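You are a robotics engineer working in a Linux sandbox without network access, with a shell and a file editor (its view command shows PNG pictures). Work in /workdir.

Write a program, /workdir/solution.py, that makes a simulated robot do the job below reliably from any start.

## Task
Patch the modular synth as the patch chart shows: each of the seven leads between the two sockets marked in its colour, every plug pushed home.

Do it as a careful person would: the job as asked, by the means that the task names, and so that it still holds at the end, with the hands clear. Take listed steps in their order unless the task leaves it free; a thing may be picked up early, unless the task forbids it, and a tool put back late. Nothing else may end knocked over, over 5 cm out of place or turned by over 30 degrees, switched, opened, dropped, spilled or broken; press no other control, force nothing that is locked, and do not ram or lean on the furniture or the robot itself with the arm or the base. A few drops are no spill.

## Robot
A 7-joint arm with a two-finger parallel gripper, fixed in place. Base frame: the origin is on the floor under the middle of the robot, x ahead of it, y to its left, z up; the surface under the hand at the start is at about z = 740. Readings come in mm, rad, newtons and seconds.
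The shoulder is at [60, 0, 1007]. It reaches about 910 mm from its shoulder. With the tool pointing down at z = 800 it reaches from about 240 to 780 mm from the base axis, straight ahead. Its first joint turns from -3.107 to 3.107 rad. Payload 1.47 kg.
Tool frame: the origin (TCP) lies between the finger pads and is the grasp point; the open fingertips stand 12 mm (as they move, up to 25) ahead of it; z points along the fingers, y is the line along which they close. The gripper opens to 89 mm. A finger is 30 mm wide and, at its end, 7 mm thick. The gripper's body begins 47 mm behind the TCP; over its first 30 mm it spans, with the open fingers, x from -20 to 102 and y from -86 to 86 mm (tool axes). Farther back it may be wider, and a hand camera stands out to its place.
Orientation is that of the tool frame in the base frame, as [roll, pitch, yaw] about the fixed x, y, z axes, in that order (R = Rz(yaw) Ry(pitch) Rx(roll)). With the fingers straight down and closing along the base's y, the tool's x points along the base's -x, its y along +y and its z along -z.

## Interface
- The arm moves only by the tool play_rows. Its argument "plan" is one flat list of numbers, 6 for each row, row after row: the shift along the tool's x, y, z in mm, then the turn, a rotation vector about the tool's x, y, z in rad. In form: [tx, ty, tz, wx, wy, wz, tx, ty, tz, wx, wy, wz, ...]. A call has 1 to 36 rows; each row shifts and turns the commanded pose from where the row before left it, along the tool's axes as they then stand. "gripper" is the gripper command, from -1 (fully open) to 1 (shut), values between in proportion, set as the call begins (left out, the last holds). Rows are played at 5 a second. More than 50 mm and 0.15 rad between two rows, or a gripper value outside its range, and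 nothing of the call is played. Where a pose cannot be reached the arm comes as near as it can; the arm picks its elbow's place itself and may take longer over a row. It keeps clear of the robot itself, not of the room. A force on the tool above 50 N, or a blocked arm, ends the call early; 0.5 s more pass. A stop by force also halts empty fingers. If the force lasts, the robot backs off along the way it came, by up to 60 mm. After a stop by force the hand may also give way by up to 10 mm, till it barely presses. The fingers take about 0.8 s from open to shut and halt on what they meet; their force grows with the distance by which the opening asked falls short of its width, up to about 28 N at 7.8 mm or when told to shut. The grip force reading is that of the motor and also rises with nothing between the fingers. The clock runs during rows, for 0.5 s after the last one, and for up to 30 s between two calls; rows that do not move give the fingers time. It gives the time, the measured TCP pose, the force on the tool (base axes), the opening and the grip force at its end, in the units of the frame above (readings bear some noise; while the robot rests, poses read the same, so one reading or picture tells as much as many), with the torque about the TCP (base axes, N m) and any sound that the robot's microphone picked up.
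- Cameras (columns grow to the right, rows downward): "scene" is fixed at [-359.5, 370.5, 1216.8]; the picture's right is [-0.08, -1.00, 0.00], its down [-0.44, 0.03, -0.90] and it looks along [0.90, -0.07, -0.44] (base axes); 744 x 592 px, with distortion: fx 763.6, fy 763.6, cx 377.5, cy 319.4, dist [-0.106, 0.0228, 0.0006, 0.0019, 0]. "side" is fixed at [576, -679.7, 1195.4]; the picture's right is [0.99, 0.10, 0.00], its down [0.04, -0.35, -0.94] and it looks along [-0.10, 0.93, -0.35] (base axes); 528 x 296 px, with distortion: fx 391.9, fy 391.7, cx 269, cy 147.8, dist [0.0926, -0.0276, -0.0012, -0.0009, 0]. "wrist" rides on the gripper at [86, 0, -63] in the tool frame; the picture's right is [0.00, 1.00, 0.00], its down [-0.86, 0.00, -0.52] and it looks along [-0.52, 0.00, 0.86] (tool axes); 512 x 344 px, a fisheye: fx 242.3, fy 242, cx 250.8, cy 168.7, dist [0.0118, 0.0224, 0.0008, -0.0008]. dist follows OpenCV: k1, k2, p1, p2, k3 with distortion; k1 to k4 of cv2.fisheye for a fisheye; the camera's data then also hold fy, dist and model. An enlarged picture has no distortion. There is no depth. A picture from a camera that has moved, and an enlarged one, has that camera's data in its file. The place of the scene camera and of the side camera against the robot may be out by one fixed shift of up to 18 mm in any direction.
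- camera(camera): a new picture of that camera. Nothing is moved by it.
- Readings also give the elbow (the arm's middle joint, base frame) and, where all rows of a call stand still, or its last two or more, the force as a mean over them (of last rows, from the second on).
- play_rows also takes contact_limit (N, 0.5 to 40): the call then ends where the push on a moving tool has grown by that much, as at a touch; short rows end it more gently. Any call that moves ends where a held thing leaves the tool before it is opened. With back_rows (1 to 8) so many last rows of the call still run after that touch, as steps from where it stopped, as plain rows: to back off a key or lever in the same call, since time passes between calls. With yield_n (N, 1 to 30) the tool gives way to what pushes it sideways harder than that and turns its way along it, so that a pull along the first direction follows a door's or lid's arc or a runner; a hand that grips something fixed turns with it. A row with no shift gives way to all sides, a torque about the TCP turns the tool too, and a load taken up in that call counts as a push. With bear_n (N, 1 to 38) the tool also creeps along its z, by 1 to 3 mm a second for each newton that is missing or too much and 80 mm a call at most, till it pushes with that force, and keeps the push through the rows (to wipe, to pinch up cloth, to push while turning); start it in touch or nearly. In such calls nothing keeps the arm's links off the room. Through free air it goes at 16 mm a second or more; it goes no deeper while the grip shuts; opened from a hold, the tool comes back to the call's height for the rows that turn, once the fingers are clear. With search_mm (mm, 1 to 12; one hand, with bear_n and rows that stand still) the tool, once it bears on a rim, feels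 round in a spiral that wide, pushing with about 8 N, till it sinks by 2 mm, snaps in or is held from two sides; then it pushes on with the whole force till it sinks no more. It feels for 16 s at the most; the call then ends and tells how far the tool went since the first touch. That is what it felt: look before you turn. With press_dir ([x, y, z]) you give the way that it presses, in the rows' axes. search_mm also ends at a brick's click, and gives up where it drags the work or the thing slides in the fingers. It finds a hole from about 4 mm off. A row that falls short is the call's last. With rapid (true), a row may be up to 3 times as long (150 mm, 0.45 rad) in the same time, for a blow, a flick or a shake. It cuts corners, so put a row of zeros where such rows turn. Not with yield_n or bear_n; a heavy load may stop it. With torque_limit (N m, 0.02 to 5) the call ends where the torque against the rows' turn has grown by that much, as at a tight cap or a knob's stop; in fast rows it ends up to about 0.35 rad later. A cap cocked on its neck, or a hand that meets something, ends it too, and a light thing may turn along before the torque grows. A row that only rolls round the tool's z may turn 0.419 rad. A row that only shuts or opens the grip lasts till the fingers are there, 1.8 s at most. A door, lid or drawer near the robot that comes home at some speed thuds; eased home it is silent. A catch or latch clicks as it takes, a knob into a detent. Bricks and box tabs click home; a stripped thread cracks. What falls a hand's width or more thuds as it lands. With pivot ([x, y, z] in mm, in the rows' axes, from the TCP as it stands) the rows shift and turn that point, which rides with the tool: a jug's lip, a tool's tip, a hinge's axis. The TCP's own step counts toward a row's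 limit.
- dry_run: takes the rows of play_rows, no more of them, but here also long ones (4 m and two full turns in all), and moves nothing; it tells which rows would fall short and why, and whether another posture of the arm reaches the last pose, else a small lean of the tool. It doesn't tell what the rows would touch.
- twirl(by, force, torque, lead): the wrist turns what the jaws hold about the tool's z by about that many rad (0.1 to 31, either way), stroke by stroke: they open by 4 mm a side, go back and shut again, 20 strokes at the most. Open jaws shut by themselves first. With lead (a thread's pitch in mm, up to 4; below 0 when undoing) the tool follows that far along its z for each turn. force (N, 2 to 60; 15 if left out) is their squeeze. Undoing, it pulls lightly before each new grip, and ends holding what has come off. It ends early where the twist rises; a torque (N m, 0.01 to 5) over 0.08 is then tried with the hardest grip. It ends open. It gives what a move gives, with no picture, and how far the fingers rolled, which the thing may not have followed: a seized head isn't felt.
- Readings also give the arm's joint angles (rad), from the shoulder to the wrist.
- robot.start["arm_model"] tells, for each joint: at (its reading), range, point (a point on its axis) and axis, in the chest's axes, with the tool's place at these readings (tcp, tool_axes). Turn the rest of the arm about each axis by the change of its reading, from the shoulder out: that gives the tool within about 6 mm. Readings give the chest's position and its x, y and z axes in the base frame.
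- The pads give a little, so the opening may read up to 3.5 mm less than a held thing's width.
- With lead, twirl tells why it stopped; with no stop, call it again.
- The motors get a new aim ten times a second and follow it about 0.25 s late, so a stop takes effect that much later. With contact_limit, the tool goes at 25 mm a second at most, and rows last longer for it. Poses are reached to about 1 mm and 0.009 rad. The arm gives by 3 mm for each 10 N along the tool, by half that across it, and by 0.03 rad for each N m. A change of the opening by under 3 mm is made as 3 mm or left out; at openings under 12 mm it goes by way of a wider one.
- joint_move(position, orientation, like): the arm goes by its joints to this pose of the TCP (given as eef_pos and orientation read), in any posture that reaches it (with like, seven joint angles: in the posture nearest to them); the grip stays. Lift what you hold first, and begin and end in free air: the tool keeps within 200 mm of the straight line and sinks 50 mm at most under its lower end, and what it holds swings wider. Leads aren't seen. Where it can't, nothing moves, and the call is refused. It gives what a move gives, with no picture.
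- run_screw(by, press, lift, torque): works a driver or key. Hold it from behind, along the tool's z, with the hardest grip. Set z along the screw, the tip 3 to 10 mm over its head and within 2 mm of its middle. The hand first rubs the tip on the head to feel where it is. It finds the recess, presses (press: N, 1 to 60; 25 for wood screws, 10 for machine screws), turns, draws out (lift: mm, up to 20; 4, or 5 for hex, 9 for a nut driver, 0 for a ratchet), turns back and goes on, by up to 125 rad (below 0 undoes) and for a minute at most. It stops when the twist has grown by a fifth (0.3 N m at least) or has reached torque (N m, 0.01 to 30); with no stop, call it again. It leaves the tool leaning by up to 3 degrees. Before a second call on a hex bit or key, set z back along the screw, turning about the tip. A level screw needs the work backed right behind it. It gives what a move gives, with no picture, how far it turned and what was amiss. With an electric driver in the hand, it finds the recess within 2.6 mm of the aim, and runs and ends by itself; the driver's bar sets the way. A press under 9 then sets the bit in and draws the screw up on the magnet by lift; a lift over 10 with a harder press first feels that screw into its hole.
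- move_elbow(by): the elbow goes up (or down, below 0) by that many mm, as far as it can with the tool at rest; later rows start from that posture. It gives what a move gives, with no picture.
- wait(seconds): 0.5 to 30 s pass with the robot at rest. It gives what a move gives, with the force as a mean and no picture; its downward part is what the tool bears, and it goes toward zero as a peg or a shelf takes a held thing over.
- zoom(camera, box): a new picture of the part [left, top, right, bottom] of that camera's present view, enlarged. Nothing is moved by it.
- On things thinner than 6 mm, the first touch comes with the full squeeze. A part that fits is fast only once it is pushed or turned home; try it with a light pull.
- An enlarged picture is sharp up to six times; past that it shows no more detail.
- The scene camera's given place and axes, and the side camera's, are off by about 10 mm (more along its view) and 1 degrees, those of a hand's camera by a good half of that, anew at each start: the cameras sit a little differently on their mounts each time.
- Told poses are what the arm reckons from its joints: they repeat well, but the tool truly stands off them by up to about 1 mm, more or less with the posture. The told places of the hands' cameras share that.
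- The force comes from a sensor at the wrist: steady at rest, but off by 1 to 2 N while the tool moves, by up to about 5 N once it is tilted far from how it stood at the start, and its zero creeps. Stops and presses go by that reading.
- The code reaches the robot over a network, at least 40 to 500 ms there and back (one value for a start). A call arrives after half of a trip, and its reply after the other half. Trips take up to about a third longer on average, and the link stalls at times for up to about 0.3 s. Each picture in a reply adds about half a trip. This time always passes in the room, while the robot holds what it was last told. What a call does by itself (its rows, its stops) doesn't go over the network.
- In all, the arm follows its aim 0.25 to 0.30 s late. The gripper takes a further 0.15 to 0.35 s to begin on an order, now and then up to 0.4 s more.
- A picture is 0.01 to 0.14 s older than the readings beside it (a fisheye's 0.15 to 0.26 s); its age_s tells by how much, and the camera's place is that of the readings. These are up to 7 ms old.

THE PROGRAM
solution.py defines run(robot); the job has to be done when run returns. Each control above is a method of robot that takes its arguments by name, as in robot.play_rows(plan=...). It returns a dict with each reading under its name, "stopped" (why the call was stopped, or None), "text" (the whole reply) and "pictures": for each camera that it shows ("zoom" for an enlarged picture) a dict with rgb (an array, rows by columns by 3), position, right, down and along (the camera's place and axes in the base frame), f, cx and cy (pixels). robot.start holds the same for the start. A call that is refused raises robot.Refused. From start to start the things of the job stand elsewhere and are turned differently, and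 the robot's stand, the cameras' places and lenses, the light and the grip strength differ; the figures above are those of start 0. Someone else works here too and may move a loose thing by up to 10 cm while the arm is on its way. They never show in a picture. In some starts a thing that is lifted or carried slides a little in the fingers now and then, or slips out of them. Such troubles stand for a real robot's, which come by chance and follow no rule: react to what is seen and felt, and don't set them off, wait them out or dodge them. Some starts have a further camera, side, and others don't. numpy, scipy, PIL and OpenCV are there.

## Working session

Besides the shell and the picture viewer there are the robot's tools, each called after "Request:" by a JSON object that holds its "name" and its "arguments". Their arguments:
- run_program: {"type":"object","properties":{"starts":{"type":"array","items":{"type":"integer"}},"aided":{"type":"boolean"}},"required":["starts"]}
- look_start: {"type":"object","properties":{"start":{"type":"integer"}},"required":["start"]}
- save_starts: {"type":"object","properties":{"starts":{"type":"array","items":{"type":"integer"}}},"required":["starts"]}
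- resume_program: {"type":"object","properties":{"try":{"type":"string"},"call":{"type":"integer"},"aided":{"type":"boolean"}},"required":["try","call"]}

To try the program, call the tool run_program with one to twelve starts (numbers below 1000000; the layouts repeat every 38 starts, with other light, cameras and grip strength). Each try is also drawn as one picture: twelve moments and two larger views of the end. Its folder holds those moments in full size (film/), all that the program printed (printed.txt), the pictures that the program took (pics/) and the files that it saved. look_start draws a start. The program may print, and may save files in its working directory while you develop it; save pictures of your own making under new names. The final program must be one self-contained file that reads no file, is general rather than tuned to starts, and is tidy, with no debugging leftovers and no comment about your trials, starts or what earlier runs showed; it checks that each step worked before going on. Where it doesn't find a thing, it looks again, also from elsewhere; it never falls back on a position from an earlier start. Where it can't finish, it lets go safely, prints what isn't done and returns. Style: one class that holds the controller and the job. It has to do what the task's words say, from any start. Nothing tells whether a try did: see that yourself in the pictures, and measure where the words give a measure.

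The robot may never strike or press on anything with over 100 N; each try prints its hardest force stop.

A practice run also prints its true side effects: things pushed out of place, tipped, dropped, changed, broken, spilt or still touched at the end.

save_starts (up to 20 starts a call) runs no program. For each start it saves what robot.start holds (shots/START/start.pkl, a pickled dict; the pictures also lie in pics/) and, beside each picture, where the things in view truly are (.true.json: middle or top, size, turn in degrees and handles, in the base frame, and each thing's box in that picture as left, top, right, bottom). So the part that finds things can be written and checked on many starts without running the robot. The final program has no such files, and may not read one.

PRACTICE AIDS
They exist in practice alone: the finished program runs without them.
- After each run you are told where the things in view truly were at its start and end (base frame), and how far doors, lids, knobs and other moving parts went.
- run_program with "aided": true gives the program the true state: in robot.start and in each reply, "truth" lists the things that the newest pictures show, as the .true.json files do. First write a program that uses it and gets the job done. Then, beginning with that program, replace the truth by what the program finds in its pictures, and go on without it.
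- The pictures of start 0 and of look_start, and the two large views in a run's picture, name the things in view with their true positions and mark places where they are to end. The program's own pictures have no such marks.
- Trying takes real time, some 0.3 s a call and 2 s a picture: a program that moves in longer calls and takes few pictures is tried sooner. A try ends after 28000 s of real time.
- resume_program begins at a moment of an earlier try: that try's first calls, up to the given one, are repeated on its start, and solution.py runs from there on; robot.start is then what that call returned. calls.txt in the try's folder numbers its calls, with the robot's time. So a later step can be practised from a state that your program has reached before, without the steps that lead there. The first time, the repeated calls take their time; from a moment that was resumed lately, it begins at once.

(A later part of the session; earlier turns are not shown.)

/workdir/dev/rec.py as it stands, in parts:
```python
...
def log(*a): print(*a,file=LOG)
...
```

```bash
cd /workdir/dev; cat > t28.py <<'EOF'
import re,glob,sys,numpy as np
np.set_printoptions(precision=1,suppress=True,linewidth=200)
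def vec(s): return np.array(re.findall(r'-?\d+\.?\d*',s),float)
R=[]
for f in sorted(glob.glob(f'/workdir/runs/{sys.argv[1]}_*/log.txt')):
    cur=None
    for l in open(f):
        m=re.match(r'   \[(\d+)',l)
        if m: n=m.group(1)
        if l.startswith('> grasp'): cur={'run':f.split('/')[-2][4:],'n':n,'seen':[vec(l)[:6]],'out':'ok','held':None,'sh':[]}; R.append(cur)
        elif cur is None: continue
        elif l.startswith('< fit_plug') and cur.get('open',1): cur['sh'].append(vec(l)[-1])
        elif l.startswith('< seen_anew'): cur['seen'].append(vec(l))
        elif l.startswith('! seen_anew'): cur['seen'].append(None)
        elif l.startswith('! grasp'): cur['out']=l[16:42]; cur=None
        elif l.startswith('> close_on'): cur['open']=0
        elif l.startswith('< check_held'): cur['held']=vec(l); cur=None
        elif l.startswith('> lay_down'): cur=None
d2=[]
for c in R:
    s=c['seen']; f=lambda v:v[:3]-20*v[3:]
    d=[None if b is None or a is None else round(np.linalg.norm(f(b)-f(a)),1) for a,b in zip(s,s[1:])]
    if len(d)>1 and d[1] is not None: d2.append(d[1])
    if len(d)>2 or c['out']!='ok' or None in d: print(c['run'],c['n'],'az',[None if x is None else float(x[5]) for x in s],'d',[x if x is None else float(x) for x in d],np.round(c['sh'],2),c['out'],None if c['held'] is None else c['held'][[0,2,5]]*[1,1,10])
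print(len(R),np.percentile(d2,[25,50,75,90]))
EOF
python3 t28.py 040
```

```text
start1 215 az [-0.64, -0.63, -0.5, -0.57] d [0.7, 2.0, 1.8] [0.9 0.8 0.8] ok [-15.8  30.6   4.3]
start1 299 az [-0.65, -0.68, -0.53, -0.64] d [1.6, 2.3, 1.8] [0.9 0.8 0.7] ok [-15.9  30.6   4.5]
start1 341 az [-0.59, -0.55, -0.38, -0.5] d [0.9, 2.2, 1.9] [0.9 0.7 0.6] ok [-13.4  26.7   2.5]
start1 381 az [-0.69, -0.68, -0.68] d [1.1, 0.5] [0.9 0.8] the fingers met something  None
start10 196 az [-0.49, -0.43, -0.53, -0.46] d [1.8, 2.8, 1.5] [0.8 0.6 0.7] ok [-14.2  28.8   3.2]
start10 245 az [-0.0, 0.01, 0.16, 0.16] d [1.3, 2.3, 0.3] [0.9 0.8 0.8] ok [-14.9  30.1   3.4]
start10 304 az [-0.63, -0.62, -0.5, -0.57] d [1.0, 2.2, 0.6] [0.9 0.7 0.8] ok [-14.7  30.4   4.3]
start10 361 az [-0.03, 0.01, 0.06] d [1.0, 2.0] [0.9 0.8] the fingers met something  None
start10 401 az [-0.01, 0.03, 0.08, 0.09] d [1.2, 2.1, 1.0] [0.9 0.8 0.8] ok [-13.6  30.8   3. ]
start10 462 az [-0.63, -0.61, -0.47, -0.57, -0.48] d [0.6, 2.2, 2.4, 2.3] [0.9 0.7 0.6 0.8] ok [-15.5  29.4   3.4]
start10 515 az [-0.0, 0.02, 0.06, 0.06] d [0.8, 2.0, 1.0] [0.9 0.8 0.7] ok [-14.6  29.9   2.7]
start10 784 az [-0.1, -0.07, 0.03, 0.01] d [1.3, 2.3, 0.3] [0.9 0.6 0.6] ok [-13.8  28.6   3.5]
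start11 358 az [0.03, 0.03, None] d [0.7, None] [0.5 0.5] ok [-14.   29.5   2.1]
start11 463 az [-0.59, -0.54, -0.47, None] d [1.5, 2.0, None] [0.9 0.6 0.5] ok [-15.1  28.8   3.4]
start11 512 az [0.0, 0.04, 0.04, 0.04] d [1.7, 2.2, 0.3] [0.9 0.8 0.7] ok [-15.   29.7   2.7]
start11 818 az [0.0, 0.02, 0.14, 0.09] d [1.3, 2.6, 1.5] [0.9 0.7 0.7] ok [-11.8  28.6   1.4]
start11 875 az [0.0, -0.03, None] d [2.7, None] [0.6 0.3] ok [-12.5  28.2   2.4]
start2 211 az [-0.64, -0.63, -0.5, -0.59, -0.51] d [0.9, 2.3, 2.9, 3.4] [0.9 0.7 0.6 0.6] ok [-13.9  28.5   3.2]
start2 586 az [-0.04, 0.0, 0.04, 0.04] d [1.1, 2.5, 0.8] [0.9 0.8 0.7] ok [-14.   28.9   2.7]
start5 96 az [-0.49, -0.47, -0.55, -0.51] d [2.4, 3.6, 0.8] [0.8 0.8 0.8] ok [-14.8  29.1   3.5]
start5 205 az [-0.57, -0.55, -0.39, -0.53, -0.41] d [0.4, 2.1, 2.3, 2.0] [0.8 0.6 0.6 0.6] ok [-13.2  28.9   3.2]
start5 317 az [-0.43, -0.41, -0.27, -0.33] d [0.6, 2.3, 1.4] [0.8 0.6 0.5] ok [-10.9  27.6   2. ]
start5 382 az [-0.17, -0.13, None] d [2.7, None] [0.7 0.3] ok [-13.7  30.3   4.2]
start5 492 az [-0.39, -0.37, -0.19, -0.35, -0.24] d [0.8, 2.2, 3.8, 3.1] [0.8 0.7 0.7 0.7] ok [-13.7  29.2   3.2]
start5 546 az [-0.0, 0.1, 0.1, 0.1] d [0.9, 2.1, 0.4] [0.8 0.8 0.7] ok [-14.8  30.1   3. ]
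start5 740 az [-0.29, -0.25, -0.24, -0.27] d [0.7, 2.2, 1.7] [0.9 0.8 0.7] ok [-14.1  28.7   3.1]
start6 169 az [0.0, 0.02, 0.08, 0.08] d [0.7, 2.6, 1.0] [0.9 0.7 0.7] ok [-14.8  30.8   2.7]
start6 229 az [-0.8, -0.88, None] d [3.7, None] [0.8 0.3] ok None
start6 726 az [0.0, 0.02, 0.14, 0.1] d [0.8, 2.8, 0.7] [0.9 0.6 0.6] ok [-14.5  30.6   3.1]
start6 799 az [-0.02, 0.03, None] d [0.8, None] [0.7 0. ] ok [-15.9  27.5   2.7]
start7 409 az [-0.34, -0.27, -0.38, -0.34] d [1.1, 3.0, 1.4] [0.8 0.6 0.7] ok [-14.4  29.8   3.3]
start7 520 az [-0.47, -0.46, -0.3, -0.4, -0.31] d [1.9, 2.6, 2.2, 1.8] [0.9 0.7 0.5 0.7] ok [-12.6  28.9   3.2]
start7 735 az [-0.09, -0.07, None] d [1.5, None] [0.9 0.4] ok [-14.1  26.4   3.1]
start9 41 az [0.0, 0.06, 0.06, 0.06] d [1.1, 2.0, 1.5] [0.9 0.7 0.7] ok [-15.4  28.9   2.2]
start9 279 az [0.02, 0.07, None] d [2.5, None] [0.6 0.3] the fingers did not close  None
start9 300 az [-0.02, 0.02, 0.02] d [1.3, 0.3] [0.9 0.8] the fingers met something  None
start9 320 az [0.27, 0.27, 0.27] d [2.4, 0.3] [1. 1.] the fingers did not close  None
start9 341 az [-0.0, 0.06, 0.06] d [1.1, 0.7] [0.9 0.7] the fingers met something  None
start9 382 az [-0.0, 0.02, 0.15, 0.14] d [1.0, 2.2, 0.3] [0.9 0.7 0.7] ok [-17.4  26.1   0.5]
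110 [0.7 1.3 2.  2.3]
```

```bash
cd /workdir && ls && wc -l src/*.py && cat src/00_head.py src/10_geom.py src/15_arm.py
```

```text
dev
pics
runs
shots
solution.py
src
start0
   73 src/00_head.py
  150 src/10_geom.py
  128 src/15_arm.py
  156 src/20_synth.py
   58 src/25_chart.py
  274 src/30_plugs.py
  138 src/40_room.py
  104 src/45_grips.py
  284 src/60_job.py
   82 src/62_find.py
  212 src/64_take.py
  179 src/66_plug.py
   57 src/68_main.py
 1895 total
"""Patch a modular synth as its patch chart shows.

A lying plug is taken by a corner of the finger pads with the hand leaning back over its cord,
so that it stands upright once the hand has swung a quarter turn.  It is set into its socket,
gripped anew and pushed until it snaps.  Lengths are in mm, angles in rad, forces in N.
"""
from contextlib import suppress
from dataclasses import dataclass, replace
from itertools import product

import cv2
import numpy as np
from scipy import ndimage, optimize
from scipy.spatial.transform import Rotation

UP = np.array([0.0, 0.0, 1.0])
TABLE = 740.0

# The synth, in its own frame: u along the rows, v toward the knobs, origin amid the sockets.
PANEL_HEIGHT = 53.0
PITCH = 35.0
ROW_V = (-19.5, 19.5)
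LIGHT_COLUMNS = (0, 2, 3, 5, 6, 9)
PANEL_V = (-36.8, 91.7)
CASE_U, CASE_V = 188.0, (-43.0, 98.0)
KNOB_V = 72.5
SOCKETS = [(row, column) for row in range(2) for column in range(10)]

# The chart, in its own frame: amid the sockets of its drawing, x to the right, y up along it.
CHART_SCALE, CHART_HEIGHT, CHART_LEAN = 1.114, 152.5, np.radians(30)
CHART_BOX = ((-216, -178, -12), (216, 134, 3))

# Colours of the leads and of what lies behind them, as shares of the light modules' colour.
COLOURS = {"red": (0.9, 0.24, 0.22), "yellow": (1.1, 0.93, 0.22), "purple": (0.63, 0.35, 0.85),
           "blue": (0.25, 0.42, 0.88), "green": (0.27, 0.69, 0.36), "orange": (1.12, 0.6, 0.22),
           "white": (1.15, 1.14, 1.12)}
WOOD, CHEEK, BLACK = (0.88, 0.72, 0.5), (0.5, 0.31, 0.19), (0.2, 0.2, 0.21)

# A plug, along its axis from the barrel's front shoulder.
PIN_LENGTH, PIN_RADIUS = 14.0, 1.7
BARREL_LENGTH, BARREL_RADIUS, CHAMFER = 24.0, 5.5, 0.6
PLUG_BACK = 36.0
PROFILE = (BARREL_LENGTH, 26.0, PLUG_BACK), (BARREL_RADIUS, 4.05, 2.8)

# How far under the top of a socket's nut a pin's tip meets the panel, and the socket's spring.
RIM_DEPTH, DETENT = 1.8, 8.5

# A lead: how high it is held to hang free, and how far apart its plugs' backs may be once one is in.
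HANGING, TETHER = 345.0, 215.0

# Where a lead's second plug is landed (from the first one's socket, and v), and how far the hand is turned toward it.
LANDING, ASKEW = (90.0, -190.0), 0.45
DESCENT = (0, HANGING, 2), (0, 318, 1), (0.35, 285, 0), (0.6, 215, 0)

# How far around a standing plug, and how high over the panel, its cord may loop.
LOOP_RADIUS, LOOP_HEIGHT = 85.0, 160.0

# The hand: the rear corner of the fingertips, and the point of their ends that pushes, in the tool frame.
CORNER, LEDGE = np.array([-15.0, 0.0, 25.5]), np.array([-15.0, 0.0, 19.0])
CAMERA, CAMERA_TILT, LINK_RADIUS = np.array([86.0, 0.0, -63.0]), -0.54, 52.0
GAP, NARROW, GRIP_DEPTH = 22.0, 18.0, 4.7

# The furthest that the hand leans at a socket, with the wrist still clear of the table.
FLATTEST = np.radians(79.5)

# How far the hand may be turned at a socket, from facing the synth squarely.
SIDES = np.radians(np.arange(-70, 71, 10))

# The mast on the robot's stand, from the shoulder; how near to its axis the upper arm may come; how far the elbow folds.
MAST, MAST_ROOM, FOLDED = np.array([-180.0, 150.0, 0.0]), 105.0, 3.08

# Beyond this far to the synth's side, things up to this height may stand; behind it is the wall.
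WORK_U, WORK_V, UNKNOWN_HEIGHT = 400.0, 330.0, 170.0


# ---------------------------------------------------------------- geometry

def unit(v):
    v = np.asarray(v, float)
    return v / np.maximum(np.linalg.norm(v, axis=-1, keepdims=True), 1e-12)


def turn(vector):
    """Rotation matrix of a rotation vector."""
    return cv2.Rodrigues(np.asarray(vector, float))[0]


def turn_between(a, b):
    """Rotation vector, in base axes, that takes orientation a to b."""
    return Rotation.from_matrix(b @ a.T).as_rotvec()


def axes(z, x):
    """Orientation with this z axis and its x axis nearest to x."""
    z = unit(z)
    x = unit(x - z * np.dot(x, z))
    return np.column_stack([x, np.cross(z, x), z])


def heading(angle):
    return np.array([np.cos(angle), np.sin(angle), 0.0])


def bearing_of(direction):
    return np.arctan2(direction[1], direction[0])


def wrapped(angle):
    return (angle + np.pi) % (2 * np.pi) - np.pi


def softened(errors):
    """Errors, in spreads, with the large ones made to count less."""
    return errors / (1 + (errors / 2) ** 2) ** 0.35


def stance(R):
    """An orientation of the hand as its swing from pointing down (x, y) and its camera's heading."""
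    side = np.cross(-UP, R[:, 2])
    swing = unit(side) * np.arctan2(np.linalg.norm(side), -R[2, 2])
    return np.array([swing[0], swing[1], bearing_of(turn(-swing) @ R[:, 0])])


def from_stance(values):
    return turn([values[0], values[1], 0.0]) @ axes(-UP, heading(values[2]))


def leaning(camera, lean):
    """Orientation with the camera at this heading and the fingers leaning that far toward it."""
    ahead = heading(camera)
    return axes(ahead * np.sin(lean) - UP * np.cos(lean), ahead)


@dataclass
class Frame:
    """A place and orientation in the base frame."""
    p: np.ndarray
    R: np.ndarray

    def out(self, local):
        return self.p + np.asarray(local, float) @ self.R.T

    def into(self, points):
        return (np.asarray(points, float) - self.p) @ self.R

    def shifted(self, by):
        return Frame(self.p + by, self.R)


def alike(a, b):
    """1 for equal poses, falling toward 0 as they differ."""
    return np.exp(-(np.linalg.norm(a.p - b.p) / 40) ** 2 - (np.linalg.norm(turn_between(a.R, b.R)) / 1.5) ** 2)


def stacked(frames):
    return np.array([frame.p for frame in frames]), np.array([frame.R for frame in frames])


def upright(x, y, z, yaw):
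    return Frame(np.array([x, y, z], float), axes(UP, heading(yaw)))


def socket_place(socket):
    row, column = socket
    return np.array([(column - 4.5) * PITCH, ROW_V[row], 0.0])


@dataclass
class View:
    """A picture with its camera (axes: right, down, along) and its likeness to each lead's colour."""
    rgb: np.ndarray
    frame: Frame
    focal: np.ndarray
    centre: np.ndarray
    dist: np.ndarray = None
    fisheye: bool = False
    likes: dict = None

    @classmethod
    def of(cls, picture):
        R = axes(picture["along"], np.asarray(picture["right"], float))
        return cls(np.asarray(picture["rgb"]), Frame(np.array(picture["position"], float), R),
                   np.array([picture["f"], picture.get("fy", picture["f"])]),
                   np.array([picture["cx"], picture["cy"]]), picture.get("dist"),
                   picture.get("model") == "fisheye")

    def project(self, points):
        """Pixels of points; those behind the camera land far outside the picture."""
        q = self.frame.into(points)
        ahead = q[..., 2:] > 1.0
        xy = q[..., :2] / np.where(ahead, q[..., 2:], 1.0)
        if self.dist is not None:
            k = self.dist
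            r = np.maximum(np.linalg.norm(xy, axis=-1, keepdims=True), 1e-9)
            if self.fisheye:
                t = np.arctan(r)
                xy = xy * t * (1 + k[0] * t ** 2 + k[1] * t ** 4 + k[2] * t ** 6 + k[3] * t ** 8) / r
            else:
                xy = xy * (1 + k[0] * r ** 2 + k[1] * r ** 4)
                ahead = ahead & (r < 1.2)
        return np.where(ahead, xy * self.focal + self.centre, -1e4)

    def rays(self, pixels):
        """Directions of the pixels of an enlarged picture."""
        xy = (np.asarray(pixels, float) - self.centre) / self.focal
        return unit(np.concatenate([xy, np.ones_like(xy[..., :1])], -1)) @ self.frame.R.T

    def holds(self, pixels, margin=0):
        height, width = self.rgb.shape[:2]
        return ((pixels >= margin) & (pixels <= np.array([width, height]) - 1 - margin)).all(-1)

    def sample(self, points, image=None):
        """The picture's (or this image's) values at a 2-D array of points, and which are in view."""
        pixels = self.project(points).astype(np.float32)
        image = self.rgb.astype(np.float32) if image is None else image
        values = cv2.remap(image, pixels[..., 0], pixels[..., 1], cv2.INTER_LINEAR,
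                           borderMode=cv2.BORDER_REPLICATE)
        return values, self.holds(pixels)


def plane_grid(frame, us, vs):
    u, v = np.meshgrid(us, vs)
    return frame.out(np.stack([u, v, np.zeros_like(u)], -1))


# ---------------------------------------------------------------- the arm's kinematics

@dataclass
class Chain:
    """The joints of the arm; its methods take a stack of postures."""
    at: np.ndarray
    limits: np.ndarray
    points: np.ndarray
    spins: np.ndarray
    tool: Frame

    @classmethod
    def of(cls, start):
        model, chest = start["arm_model"], np.array(start["chest position"])
        x, _, z = np.array(model["tool_axes"])
        limits = np.array(model["range"], float)
        limits[3, 1] = min(limits[3, 1], FOLDED)
        return cls(np.array(model["at"]), limits, np.array(model["point"]) + chest,
                   unit(model["axis"]), Frame(np.array(model["tcp"]) + chest, axes(z, x)))

    def forward(self, q):
        """Place and orientation of the tool, and a point and the axis of each joint."""
        R, shift = np.tile(np.eye(3), (len(q), 1, 1)), np.zeros((len(q), 3))
        points, spins = [], []
        for point, spin, angle in zip(self.points, self.spins, (q - self.at).T):
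            points.append(R @ point + shift)
            spins.append(R @ spin)
            R = R @ Rotation.from_rotvec(angle[:, None] * spin).as_matrix()
            shift = points[-1] - R @ point
        return R @ self.tool.p + shift, R @ self.tool.R, np.stack(points, 1), np.stack(spins, 1)

    def poses(self, q):
        return [Frame(*pose) for pose in zip(*self.forward(q)[:2])] if len(q) else []

    def leeway(self, q):
        """How far each joint is from the nearer of its ends."""
        return np.minimum(q - self.limits[:, 0], self.limits[:, 1] - q)

    def from_mast(self, points, spins):
        """The upper arm's room to spare from the mast, and its slope with the joints."""
        shoulder, arm = points[:, 1], (points[:, 2] + points[:, 3]) / 2 - points[:, 1]
        share = np.clip(arm @ MAST / (1 + (arm[:, :2] ** 2).sum(1)), 0, 1)[:, None]
        off = (share * arm - MAST) * [1, 1, 0]
        slope = np.cross(spins, (shoulder + share * arm)[:, None] - points) @ unit(off)[..., None]
        return np.linalg.norm(off, axis=1) - MAST_ROOM, slope[..., 0] * (np.arange(7) < 3)

    def strain(self, q, joints=None):
        """How awkward postures are, near a joint's end or the mast or with the elbow swung out; slope and bend of it."""
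        margin = np.array([0.6, 0.4, 0.4, 0.4, 0.6, 0.4, 0.6])
        near = q - np.clip(q, self.limits[:, 0] + margin, self.limits[:, 1] - margin)
        over = q - np.clip(q, self.limits[:, 0] + 0.12, self.limits[:, 1] - 0.12)
        weight = np.array([0, 0.1, 0.15, 0, 0.1, 0, 0])
        room, slope = self.from_mast(*(joints or self.forward(q)[2:]))
        close = np.minimum(room / 20 - 1.5, 0)[:, None]
        slope = slope / 20 * (close < 0)
        bend = 4 * (near != 0) + 200 * (over != 0) + weight
        return ((4 * near ** 2 + 200 * over ** 2 + weight * q ** 2).sum(1) + close[:, 0] ** 2,
                4 * near + 200 * over + weight * q + close * slope,
                bend[:, None] * np.eye(7) + slope[:, None] * slope[..., None])

    def solve(self, p, R, q, steps=40):
        """Easy postures near q that put the tool at these poses, and whether they do."""
        for step in range(steps + 1):
            at, facing, points, spins = self.forward(q)
            error = np.hstack([(p - at) / 300,
                               Rotation.from_matrix(R @ facing.transpose(0, 2, 1)).as_rotvec()])
            if step == steps:
                return q, (np.linalg.norm(error, axis=1) < 0.004) & (self.leeway(q).min(1) > 0.06)
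            J = np.concatenate([np.cross(spins, at[:, None] - points) / 300, spins], 2)
            _, slope, bend = self.strain(q, (points, spins))
            damping = bend + (0.6 if step < steps - 2 else 6.0) * np.eye(7)
            dq = np.linalg.solve(2e4 * J @ J.transpose(0, 2, 1) + damping,
                                 2e4 * J @ error[..., None] - slope[..., None])[..., 0]
            q = q + dq / np.maximum(1, np.abs(dq).max(1, keepdims=True) / 0.4)

    def postures(self, poses, like=None, pull=0.0):
        """The easiest posture for each pose, drawn toward a given one, and its cost (infinite if out of reach)."""
        p, R = stacked(poses)
        bearing = np.arctan2(p[:, 1], p[:, 0] - self.points[0, 0])
        roll = wrapped(bearing - np.array([stance(r)[2] for r in R]))
        seeds = [] if like is None else [np.tile(like, (len(p), 1))]
        for last in (roll, roll - 2 * np.pi * np.sign(roll)):
            seeds.append(np.tile([0.0, 0.3, 0.0, 2.0, 0.0, 1.0, 0.0], (len(p), 1)))
            seeds[-1][:, 0], seeds[-1][:, 6] = bearing, np.clip(last, -2.8, 2.8)
            level = R[:, 2, 0] > 0.85
            seeds[-1][level, 1:] = [0.9, 0.0, 2.3, 0.0, -1.2, 0.0]
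        q, reached = self.solve(np.vstack([p] * len(seeds)), np.vstack([R] * len(seeds)), np.vstack(seeds))
        cost = self.strain(q)[0] + (0 if like is None else pull * np.linalg.norm(q - like, axis=1))
        cost = np.where(reached, cost, np.inf).reshape(len(seeds), -1)
        return q.reshape(len(seeds), -1, 7)[cost.argmin(0), np.arange(len(p))], cost.min(0)

    def trace(self, q, paths):
        """Tracks of postures, beginning with q, that follow paths of as many poses each; and whether they do."""
        tracks, follows = [q], True
        for poses in zip(*paths):
            q, reached = self.solve(*stacked(poses), q, 8)
            follows = follows & reached & (np.abs(q - tracks[-1]).max(1) < 0.7)
            tracks.append(q)
        return np.stack(tracks, 1), follows

    def sweep(self, first, last, height, radius):
        """Postures from one to another, with the tool this high over its lower end.

        It goes straight, or, given a radius, round the base and at least so far from it.
        """
        ends = self.forward(np.array([first, last]))[0]
        radii = np.hypot(ends[:, 0], ends[:, 1])
        tops = np.column_stack([ends[:, :2] * np.maximum(1, radius / radii)[:, None],
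                                np.maximum(ends[:, 2], ends[:, 2].min() + height)])
        corners = np.vstack([ends[0], tops, ends[1]])
        lengths = np.linalg.norm(np.diff(corners, axis=0), axis=1) + [1, 1 + 150 * np.abs(last - first).max(), 1]

        def between(*values):
            return np.interp(np.linspace(0, lengths.sum(), 49), np.r_[0, np.cumsum(lengths)], values)

        p = np.column_stack([between(*values) for values in corners.T])
        if radius:
            p[:, :2] = unit(p[:, :2]) * between(*np.hypot(corners[:, 0], corners[:, 1]))[:, None]
        q = first + np.outer(between(0, 0, 1, 1), last - first)
        for _ in range(10):
            at, _, points, spins = self.forward(q)
            J = np.cross(spins, at[:, None] - points)
            free = J * np.clip((self.leeway(q) - 0.08) / 0.2, 0.05, 1)[..., None]
            dq = (free @ np.linalg.solve(J.transpose(0, 2, 1) @ free + 3000 * np.eye(3), (p - at)[..., None]))[..., 0]
            q = np.clip(q + dq / np.maximum(1, np.abs(dq).max(1, keepdims=True) / 0.3), *(self.limits + [0.08, -0.08]).T)
        return np.vstack([first, q[1:-1], last])
```

```bash
cd /workdir && cat src/20_synth.py src/30_plugs.py
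```

```text
# ---------------------------------------------------------------- finding the synth

def shade(view):
    """+1 where the picture is light grey, -1 where it is black, 0 where it is coloured."""
    rgb = cv2.GaussianBlur(view.rgb.astype(np.float32), (0, 0), 0.8) + 4
    light = rgb.mean(-1)
    level = np.percentile(light, 90)
    pale = np.clip((rgb.min(-1) / rgb.max(-1) - 0.5) / 0.2, 0, 1)
    return (np.clip((light / level - 0.45) / 0.3, 0, 1) * pale
            - np.clip((0.5 - light / level) / 0.2, 0, 1)).astype(np.float32)


def stripes(u, v, v_range):
    """The modules' pattern of light (+1) and black (-1), 0 off the panel."""
    column = np.floor(u / PITCH + 5)
    inside = (column >= 0) & (column < 10) & (v > v_range[0]) & (v < v_range[1])
    return np.where(np.isin(column, LIGHT_COLUMNS), 0.8, -1.2) * inside


def stripe_scores(view, cell, xs, ys, yaws):
    """How well the panel's stripes fit the view, by yaw and place in the plane of the panel."""
    values, valid = view.sample(plane_grid(upright(0, 0, TABLE + PANEL_HEIGHT, 0), xs, ys), shade(view))
    seen = values * valid
    seen -= cv2.GaussianBlur(seen, (0, 0), 50 / cell)
    dx, dy = np.meshgrid(*[np.arange(-int(205 / cell), int(205 / cell) + 1) * cell] * 2)
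    scores = []
    for c, s in zip(np.cos(yaws), np.sin(yaws)):
        pattern = stripes(c * dx + s * dy, c * dy - s * dx, PANEL_V).astype(np.float32)
        scores.append(cv2.filter2D(seen, -1, pattern / np.abs(pattern).sum(), borderType=cv2.BORDER_CONSTANT))
    return np.array(scores)


def synth_candidates(views, count=3):
    """Likely frames of the synth within reach and facing the robot, best first."""
    cell, yaws = 5.0, np.radians(np.arange(-180, 180, 3))
    xs, ys = np.arange(-300, 1000, cell), np.arange(-1000, 1000, cell)
    total = 0
    for view in views:
        scores = stripe_scores(view, cell, xs, ys, yaws)
        total = total + 0.3 * scores + ndimage.maximum_filter(scores, (3, 7, 7))
    x, y = np.meshgrid(xs, ys)
    facing = np.cos(yaws)[:, None, None] * y - np.sin(yaws)[:, None, None] * x
    total[(facing < 200) | (np.hypot(x, y) > 820)] = -9
    found = []
    for _ in range(count):
        k, row, column = np.unravel_index(total.argmax(), total.shape)
        found.append(upright(xs[column], ys[row], TABLE + PANEL_HEIGHT, yaws[k]))
        total[:, np.hypot(x - xs[column], y - ys[row]) < 80] = -9
    return found


def synth_near(view, guess, reach):
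    """The frame within reach of a guess at which the stripes fit this view best, and the fit."""
    cell = 2.0
    yaws = np.arctan2(guess.R[1, 0], guess.R[0, 0]) + np.radians(np.arange(-6, 6.1, 0.75)) * reach / 30
    span = np.arange(-210 - reach, 211 + reach, cell)
    scores = stripe_scores(view, cell, guess.p[0] + span, guess.p[1] + span, yaws)
    scores[:, np.hypot(*np.meshgrid(span, span)) > reach] = -9
    k, row, column = np.unravel_index(scores.argmax(), scores.shape)
    return upright(guess.p[0] + span[column], guess.p[1] + span[row], guess.p[2], yaws[k]), scores.max()


def socket_middle(view, grey, place, radius):
    """The middle of the bare socket near a place, about which it looks the same after half a turn."""
    cell = 0.25
    span = np.arange(-21, 22) * cell
    window = np.hypot(*np.meshgrid(span, span)) < radius
    for _ in range(6):
        patch, valid = view.sample(plane_grid(place, span, span), grey)
        patch = cv2.GaussianBlur(patch, (0, 0), 1.2)
        dv, du = np.gradient(patch + patch[::-1, ::-1], cell)
        odd = (patch - patch[::-1, ::-1])[window]
        step = np.linalg.lstsq(np.column_stack([du[window], dv[window]]), -odd, rcond=None)[0]
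        place = Frame(place.out(np.r_[np.clip(step, -0.4, 0.4), 0]), place.R)
    if valid.all() and odd.std() < 0.45 * patch[window].std() and np.abs(step).max() < 0.05:
        return place.p
    return None


def find_sockets(view, synth, reach, sockets=SOCKETS, radius=5.2):
    """Pixels of the bare sockets that are seen, all shifted alike by up to reach from where expected."""
    cell, slack = 0.5, 1.0 + 0.12 * reach
    span = np.arange(-reach - 6, reach + 6.01, cell)
    r = np.hypot(*np.meshgrid(*[np.arange(-8, 9) * cell] * 2))
    hole, nut = r < 1.6, (r > 2.4) & (r < 3.6)
    kernel = (nut / nut.sum() - hole / hole.sum()).astype(np.float32)
    grey = np.sqrt(view.rgb.astype(np.float32).mean(-1))
    responses = {}
    for socket in sockets:
        patch, valid = view.sample(plane_grid(Frame(synth.out(socket_place(socket)), synth.R), span, span), grey)
        responses[socket] = np.clip(cv2.filter2D(patch, -1, kernel), 0, None) * valid
    u, v = np.meshgrid(span, span)
    votes = sum(cv2.GaussianBlur(np.minimum(response, 2), (0, 0), 0.6 * slack / cell)
                for response in responses.values())
    best = (votes * (np.hypot(u, v) <= reach)).argmax()
    nearby = np.hypot(u - u.flat[best], v - v.flat[best]) <= slack
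    found = {}
    for socket, response in responses.items():
        k = (response * nearby).argmax()
        if response.flat[k] * nearby.flat[k] > 0.7:
            guess = Frame(synth.out(socket_place(socket) + [u.flat[k], v.flat[k], 0]), synth.R)
            middle = socket_middle(view, grey, guess, radius)
            if middle is not None:
                found[socket] = view.project(middle)
    return found


def find_edge(view, synth):
    """A frame on the table's front edge, with its y axis pointing inward."""
    rgb = view.rgb.astype(np.float32)
    warmth, vs = np.clip(rgb[..., 0] - rgb[..., 2], 0, None), np.arange(-400, -129, 3.0)
    step = np.repeat([-1.0, 1.0], 10)
    found = []
    for yaw in bearing_of(synth.R[:, 0]) + np.radians(np.arange(-16, 16.1, 1)):
        frame = upright(*synth.p[:2], TABLE, yaw)
        values, valid = view.sample(plane_grid(frame, np.arange(-220, 221, 10.0), vs), warmth)
        rise = ndimage.correlate1d(values, step, axis=0) * ndimage.minimum_filter1d(valid, len(step), axis=0)
        found.append((rise.mean(1).max(), frame.shifted(frame.R[:, 1] * vs[rise.mean(1).argmax()])))
    return max(found, key=lambda pair: pair[0])[1]


def mounted(view, mount):
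    """The view with its camera's told place corrected by the error of its mount."""
    told = view.frame
    return replace(view, frame=Frame(told.out(mount[:3]), told.R @ turn(mount[3:])))


def unmounted(view, mount):
    R = view.frame.R @ turn(-mount[3:])
    return replace(view, frame=Frame(view.frame.p - R @ mount[:3], R))


def fit_synth(sightings, synth):
    """Synth frame, error of the camera's mount and misfit (mm) from (view, socket pixels) pairs."""
    start = np.r_[synth.p[:2], TABLE + PANEL_HEIGHT, bearing_of(synth.R[:, 0])]
    synth_spread = np.array([30, 30, 1.0, 0.1])
    mount_spread = np.array([5, 5, 5, 0.008, 0.008, 0.008])
    posture_spread = np.array([0.4, 0.4, 0.4, 0.001, 0.001, 0.001])
    data = [(view, np.array([socket_place(s) for s in found]), np.array(list(found.values())))
            for view, found in sightings]

    def misfits(x):
        frame = upright(*(start + x[:4] * synth_spread))
        parts = []
        for k, (view, places, pixels) in enumerate(data):
            seen = mounted(view, x[4:10] * mount_spread + x[10 + 6 * k:16 + 6 * k] * posture_spread)
            points = frame.out(places)
            scale = seen.frame.into(points)[:, 2:] / seen.focal
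            parts.append(((seen.project(points) - pixels) * scale).ravel())
        return np.concatenate(parts)

    x = optimize.least_squares(lambda x: np.r_[softened(misfits(x) / 0.08), x],
                               np.zeros(10 + 6 * len(data)), max_nfev=60).x
    return upright(*(start + x[:4] * synth_spread)), x[4:10] * mount_spread, np.median(np.abs(misfits(x)))


# ---------------------------------------------------------------- seeing plugs

@dataclass
class Plug:
    """The middle of a barrel's front shoulder, and the way its pin points."""
    p: np.ndarray
    a: np.ndarray

    def behind(self, length):
        return self.p - np.multiply.outer(length, self.a)

    @property
    def middle(self):
        return self.behind(BARREL_LENGTH / 2)

    @property
    def tip(self):
        return self.behind(-PIN_LENGTH)

    @property
    def back(self):
        return self.behind(PLUG_BACK)

    @property
    def bottom(self):
        """The height of its lowest point, on the barrel or at the pin's tip."""
        barrel = self.behind([CHAMFER, BARREL_LENGTH])[:, 2].min() - BARREL_RADIUS * np.hypot(*self.a[:2])
        return min(barrel, self.behind(PIN_RADIUS - PIN_LENGTH)[2] - PIN_RADIUS)

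    @property
    def on_table(self):
        """Whether it rests on the table, level or tipped a little by its cord."""
        return bool(abs(self.bottom - TABLE) < 3 and abs(self.a[2]) < 0.17)

    def out_of(self, frame):
        return Plug(frame.out(self.p), frame.R @ self.a)

    def into(self, frame):
        return Plug(frame.into(self.p), self.a @ frame.R)


def tint(rgb):
    """Shares of red and blue in a colour, and, counting less, its brightness."""
    rgb = np.asarray(rgb, np.float32)
    total = rgb.sum(-1)
    return np.stack([rgb[..., 0] / total, rgb[..., 2] / total, 0.09 * np.log(total)], -1)


def likenesses(view, grey):
    """For each lead and pixel, 1 if it has the lead's colour, and 0 if another explains it better."""
    seen = tint((cv2.GaussianBlur(view.rgb.astype(np.float32), (0, 0), 0.7) + 2) / grey) - tint(WOOD)
    square = np.einsum("ijk,ijk->ij", seen, seen)
    shares, distances = [], []
    for way in tint([*COLOURS.values(), CHEEK, BLACK]) - tint(WOOD):
        shares.append(seen @ way / (way @ way))
        nearest = np.clip(shares[-1], 0.55, 1.25)
        distances.append(np.sqrt(np.abs(square + (way @ way) * nearest * (nearest - 2 * shares[-1]))))
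    likes = {}
    for k, colour in enumerate(COLOURS):
        margin = np.min(distances[:k] + distances[k + 1:], 0) - distances[k]
        likes[colour] = np.clip(2.5 * shares[k] - 0.7, 0, 1) * np.clip(0.6 + margin / 0.03, 0, 1)
    return likes


def plug_scores(view, colour, places, ways):
    """How much the view looks like a plug (up to 1) with its shoulder at each place."""
    side = unit(np.cross(ways, places - view.frame.p))
    score = 1.0
    for coloured, weight, along, across in (
            (True, 0.7, (2, 7, 12, 17, 22), (-3.5,)), (True, 0.7, (2, 7, 12, 17, 22), (3.5,)),
            (True, 0.6, (27, 31, 35, 40), (0,)), (False, 0.8, (2, 9, 16, 23), (-8, 8)),
            (False, 0.6, (33, 40), (-5, 5)), (False, 0.8, (-3.5, -8), (-3.2, 3.2))):
        s, w = (ticks.reshape(-1, 1) for ticks in np.meshgrid(along, across))
        values, valid = view.sample(places[:, None] - s * ways[:, None] + w * side[:, None], view.likes[colour])
        score = score * (1 - weight * np.where(valid, 1 - values if coloured else values, 0.5).mean(1))
    return score


def thick_spots(view, colour, count):
    """Pixels at which the colour lies as thick as on a barrel."""
    like = view.likes[colour]
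    middle = view.rays(np.array(like.shape[::-1]) / 2)
    scale = view.focal[0] * max(-middle[2], 0.3) / (view.frame.p[2] - TABLE)
    spots = cv2.GaussianBlur(like, (0, 0), 3.5 * scale) - 0.8 * cv2.GaussianBlur(like, (0, 0), 10 * scale)
    rows, columns = np.nonzero((spots == ndimage.maximum_filter(spots, int(14 * scale) | 1)) & (spots > 0.22))
    return np.column_stack([columns, rows])[np.argsort(-spots[rows, columns])[:count]]


def way_of(bearing, pitch):
    return np.stack([np.cos(bearing) * np.cos(pitch), np.sin(bearing) * np.cos(pitch), np.sin(pitch)], -1)


def guess_plugs(views, colour, heights, pitches, count=10):
    """Plugs seen in the first view, as (score in all views, plug), best first.

    Their barrels' middles are sought at these heights, and their pins at these pitches.
    """
    grid = np.stack(np.meshgrid(heights, np.radians(np.arange(0, 360, 15)), pitches, [-5, 0, 5], [0]), -1)
    spread = np.array([3.0 * (len(heights) > 1), 0.12, 0.15 * (len(pitches) > 1), 2.5, 1.5])
    random, eye, found = np.random.default_rng(0), views[0].frame.p, []
    for ray in views[0].rays(thick_spots(views[0], colour, count)):
        trials = grid.reshape(-1, 5)
        for shrink in (1, 0.7, 0.4, 0.25, 0):
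            height, bearing, pitch, ahead, aside = trials.T
            ways = way_of(bearing, pitch)
            places = (eye + np.outer((height - eye[2]) / min(ray[2], -0.1), ray)
                      + (BARREL_LENGTH / 2 + ahead[:, None]) * ways
                      + aside[:, None] * way_of(bearing + np.pi / 2, 0 * pitch))
            scores = np.prod([plug_scores(view, colour, places, ways) for view in views], 0)
            best = np.argsort(-scores)[:5]
            trials = np.repeat(trials[best], 60, 0) + random.normal(size=(300, 5)) * spread * shrink
        found.append((scores[best[0]] ** (1 / len(views)), Plug(places[best[0]], ways[best[0]])))
    kept = []
    for score, plug in sorted(found, key=lambda pair: -pair[0]):
        if all(np.linalg.norm(np.cross(plug.middle - other.middle, unit(other.middle - view.frame.p))) > 8
               for (_, other), view in product(kept, views)):
            kept.append((score, plug))
    return kept


def outline(plug, eye, whole=True):
    """Points on a plug's outline as seen from the eye, or only on its front; and points 1 mm outside."""
    sight = unit(plug.p - eye)
    side = unit(np.cross(plug.a, sight))
    facing, beyond = plug.a @ sight, np.cross(side, plug.a)
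    along = np.r_[np.linspace(2, 22, 9), 24.5, 25.0, 29, 32, 34.5] if whole else np.linspace(1.5, 4.5, 3)
    radii, further = (np.interp(s, *PROFILE)[:, None] for s in (along, along + 0.1))
    taper = (further - radii) / 0.1
    rolled = np.clip(-taper * facing / np.sqrt(1.001 - facing ** 2), -0.8, 0.8)
    points, normals = [], []
    for sign in (1, -1):
        spokes = rolled * beyond + sign * np.sqrt(1 - rolled ** 2) * side
        points.append(plug.behind(along) + radii * spokes)
        normals.append(unit(spokes + taper * plug.a))
    angles = np.radians(np.outer([1, -1], np.linspace(6 if facing > 0 else 30, 60, 5))).reshape(-1, 1)
    spokes = -np.sign(facing) * np.cos(angles) * beyond + np.sin(angles) * side
    normals.append(unit(np.cos(angles) * np.cross(sight, side) + np.sin(angles) * side * abs(facing)))
    wide = (normals[-1] * (spokes - plug.a)).sum(1, keepdims=True) > 0
    points.append(plug.p + (BARREL_RADIUS - CHAMFER) * spokes + wide * CHAMFER * (spokes - plug.a))
    points = np.vstack(points)
    return points, points + np.vstack(normals)


def edge_offsets(view, colour, plug, reach, whole):
    """How far outside its outline's points a plug's edge is seen (mm), and where one is seen."""
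    points, outside = outline(plug, view.frame.p, whole)
    pixel = np.linalg.norm(plug.p - view.frame.p) / view.focal[0]
    step = pixel / 2
    gap = int(max(5, 0.5 / step))
    offsets = np.arange(-int(reach / step) - gap, int(reach / step) + gap + 1) * step
    lines = points[:, None] + offsets[:, None] * (outside - points)[:, None]
    rgb, valid = view.sample(lines, cv2.GaussianBlur(view.rgb.astype(np.float32), (0, 0), 1.0))
    own = view.sample(lines, view.likes[colour])[0]
    slope = np.linalg.norm(np.gradient(rgb, axis=1), axis=-1)[:, gap:-gap]
    strength = slope * own[:, :-2 * gap] * (1 - 0.7 * own[:, 2 * gap:])
    offsets = offsets[gap:-gap]
    peak = offsets[(strength / (1 + (offsets / reach) ** 2)).argmax(1)]
    weights = slope ** 3 * (np.abs(offsets - peak[:, None]) < 2.2 * pixel) + 1e-9
    return weights @ offsets / weights.sum(1), valid.all(1) & (strength.max(1) > 0.4)


def fit_plug(views, colour, plug, prior=None, reaches=(3.0, 1.5, 0.9), whole=True):
    """The plug whose outline fits the views, and the share of its outline that is seen to fit.

    `prior` gives further errors of a plug, in spreads, from what else is known of it.
    """
    guess = plug
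    tilt = axes(plug.a, np.cross(plug.a, views[0].frame.p - plug.p))

    def plug_of(x):
        a = unit(tilt @ [0.1 * x[3], 0.1 * x[4], 1.0])
        return Plug(guess.middle + 3 * x[:3] + a * BARREL_LENGTH / 2, a)

    def in_views(x):
        plug = plug_of(x)
        shifts = np.vstack([np.zeros(3), 0.7 * x[5:].reshape(-1, 3)])
        return [Plug(plug.p + shift, plug.a) for shift in shifts]

    def misfits(x, edges):
        parts = []
        for view, plug, (pixels, normals, seen) in zip(views, in_views(x), edges):
            at = view.project(outline(plug, view.frame.p, whole)[0])
            parts.append((((at - pixels) * normals).sum(1))[seen])
        return np.concatenate(parts)

    x = np.zeros(2 + 3 * len(views))
    for reach in reaches:
        edges = []
        for view, plug in zip(views, in_views(x)):
            offsets, seen = edge_offsets(view, colour, plug, reach, whole)
            at, outside = (view.project(points) for points in outline(plug, view.frame.p, whole))
            scale = np.linalg.norm(outside - at, axis=1, keepdims=True) + 1e-9
            spread = np.hypot(0.35, scale * 0.06 * reach)
            edges.append((at + offsets[:, None] * (outside - at), (outside - at) / scale / spread, seen))
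        x = optimize.least_squares(
            lambda x: np.r_[softened(misfits(x, edges)), x * np.where(np.arange(len(x)) < 5, 0.4, 1.0),
                            prior(plug_of(x)) if prior else []], x, max_nfev=12).x
    return plug_of(x), (np.abs(misfits(x, edges)) < 2.5).sum() / sum(len(edge[2]) for edge in edges)


def fit_rims(view, plug, spreads):
    """A held plug, seen from behind, by its three rims; and how plainly these show (from about 0.5 on, well).

    `spreads` tell how well its place along its axis, its place across it and its pitch were known.
    """
    side = unit(np.cross(plug.a, view.frame.p - plug.p))
    near = np.cross(side, plug.a)
    shifts, asides = np.arange(-8, 8.01, 0.08), np.arange(-1.5, 1.51, 0.15)
    image = cv2.GaussianBlur(np.sqrt(view.rgb.astype(np.float32) + 4), (0, 0), 1.3)
    stations, profiles, places = np.array([CHAMFER, BARREL_LENGTH, PLUG_BACK]), [], []
    for along, radius, arc in zip(stations, np.interp(stations, *PROFILE), (0.9, 0.9, 1.5)):
        angles = np.linspace(-arc, arc, 17)[:, None]
        spokes = np.cos(angles) * near + np.sin(angles) * side
        middles = plug.behind(along) + shifts[:, None, None] * near + asides[:, None] * side
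        inner, outer = (view.sample(middles.reshape(-1, 1, 3) + (radius + step) * spokes, image)[0]
                        for step in (-0.15, 0.15))
        contrast = np.linalg.norm(outer - inner, axis=-1).reshape(len(shifts), len(asides), -1)
        strength = np.log1p(contrast / 0.2).mean(-1)
        profiles.append(strength.max(1) - np.median(strength))
        places.append(middles[np.arange(len(shifts)), strength.argmax(1)])
    front, back = np.indices((len(shifts),) * 2)
    rear = np.round(front + (back - front) * (stations[1] - stations[0]) / (stations[2] - stations[0])).astype(int)
    pitch = (shifts[back] - shifts[front]) / PLUG_BACK
    rear_profile = ndimage.maximum_filter1d(profiles[1], 3)
    plain = np.cbrt(np.maximum(0.03, [profiles[0][front], rear_profile[rear], profiles[2][back]]).prod(0))
    best = (plain / (1 + (pitch / 0.3) ** 2 + (shifts[rear] / 7) ** 2)).argmax()
    picks = front.flat[best], rear.flat[best], back.flat[best]
    seen = [view.project(places[k][pick - 1 + profiles[k][max(pick - 1, 0):pick + 2].argmax()])
            for k, pick in enumerate(picks)]
    scale = np.linalg.norm(plug.p - view.frame.p) / view.focal[0]

    def plug_of(x):
        a = unit(plug.a + x[2] * spreads[2] * near + x[4] * 0.02 * side)
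        return Plug(plug.behind(17) + x[0] * spreads[0] * plug.a + x[1] * spreads[1] * near + x[3] * 0.3 * side + 17 * a, a)

    x = optimize.least_squares(lambda x: np.r_[
        ((view.project(plug_of(x).behind(stations)) - seen) * scale / [0.3, 0.08]).ravel(), x], np.zeros(5)).x
    return plug_of(x), plain.flat[best]


def resting_on(level, spread, known, angle_spread):
    """The prior of a plug that rests on a level surface, pitched about as known."""
    return lambda plug: [(plug.bottom - level) / spread, (plug.a[2] - known.a[2]) / angle_spread]


def near_to(known, eye, depth_spread, angle_spread):
    """The prior of a plug whose distance from the eye and whose direction are about known."""
    return lambda plug: np.r_[(plug.behind(20) - known.behind(20)) @ unit(known.p - eye) / depth_spread,
                              (plug.a - known.a) / angle_spread]


def cord_points(views, colour):
    """Points of a lead's cord on which three views agree, and the way that it runs at each."""
    thin = [cv2.morphologyEx(view.likes[colour], cv2.MORPH_TOPHAT, np.ones((25, 25))) for view in views]
    pixels = np.argwhere(cv2.erode(thin[0], np.ones((3, 3))) > 0.5)[:, ::-1]
    if len(pixels) < 20:
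        return np.zeros((0, 3)), np.zeros((0, 3))
    rays, eye = views[0].rays(pixels[::len(pixels) // 700 + 1]), views[0].frame.p
    heights = TABLE + np.arange(2, 190, 1.5)
    lines = eye + rays[:, None] * ((heights - eye[2]) / np.minimum(rays[:, 2:], -0.1))[..., None]
    agreement = np.prod([np.multiply(*view.sample(lines, cv2.GaussianBlur(image, (0, 0), 1.5)))
                         for view, image in zip(views[1:], thin[1:])], 0)
    points = lines[np.arange(len(lines)), agreement.argmax(1)][agreement.max(1) > 0.35]
    middles, ways = [], []
    for point in points[::3]:
        near = points[np.linalg.norm(points - point, axis=1) < 12]
        if len(near) >= 8:
            _, spreads, directions = np.linalg.svd(near - near.mean(0))
            if spreads[0] > 2.5 * spreads[1]:
                middles.append(near.mean(0))
                ways.append(directions[0])
    return np.reshape(middles, (-1, 3)), np.reshape(ways, (-1, 3))
```

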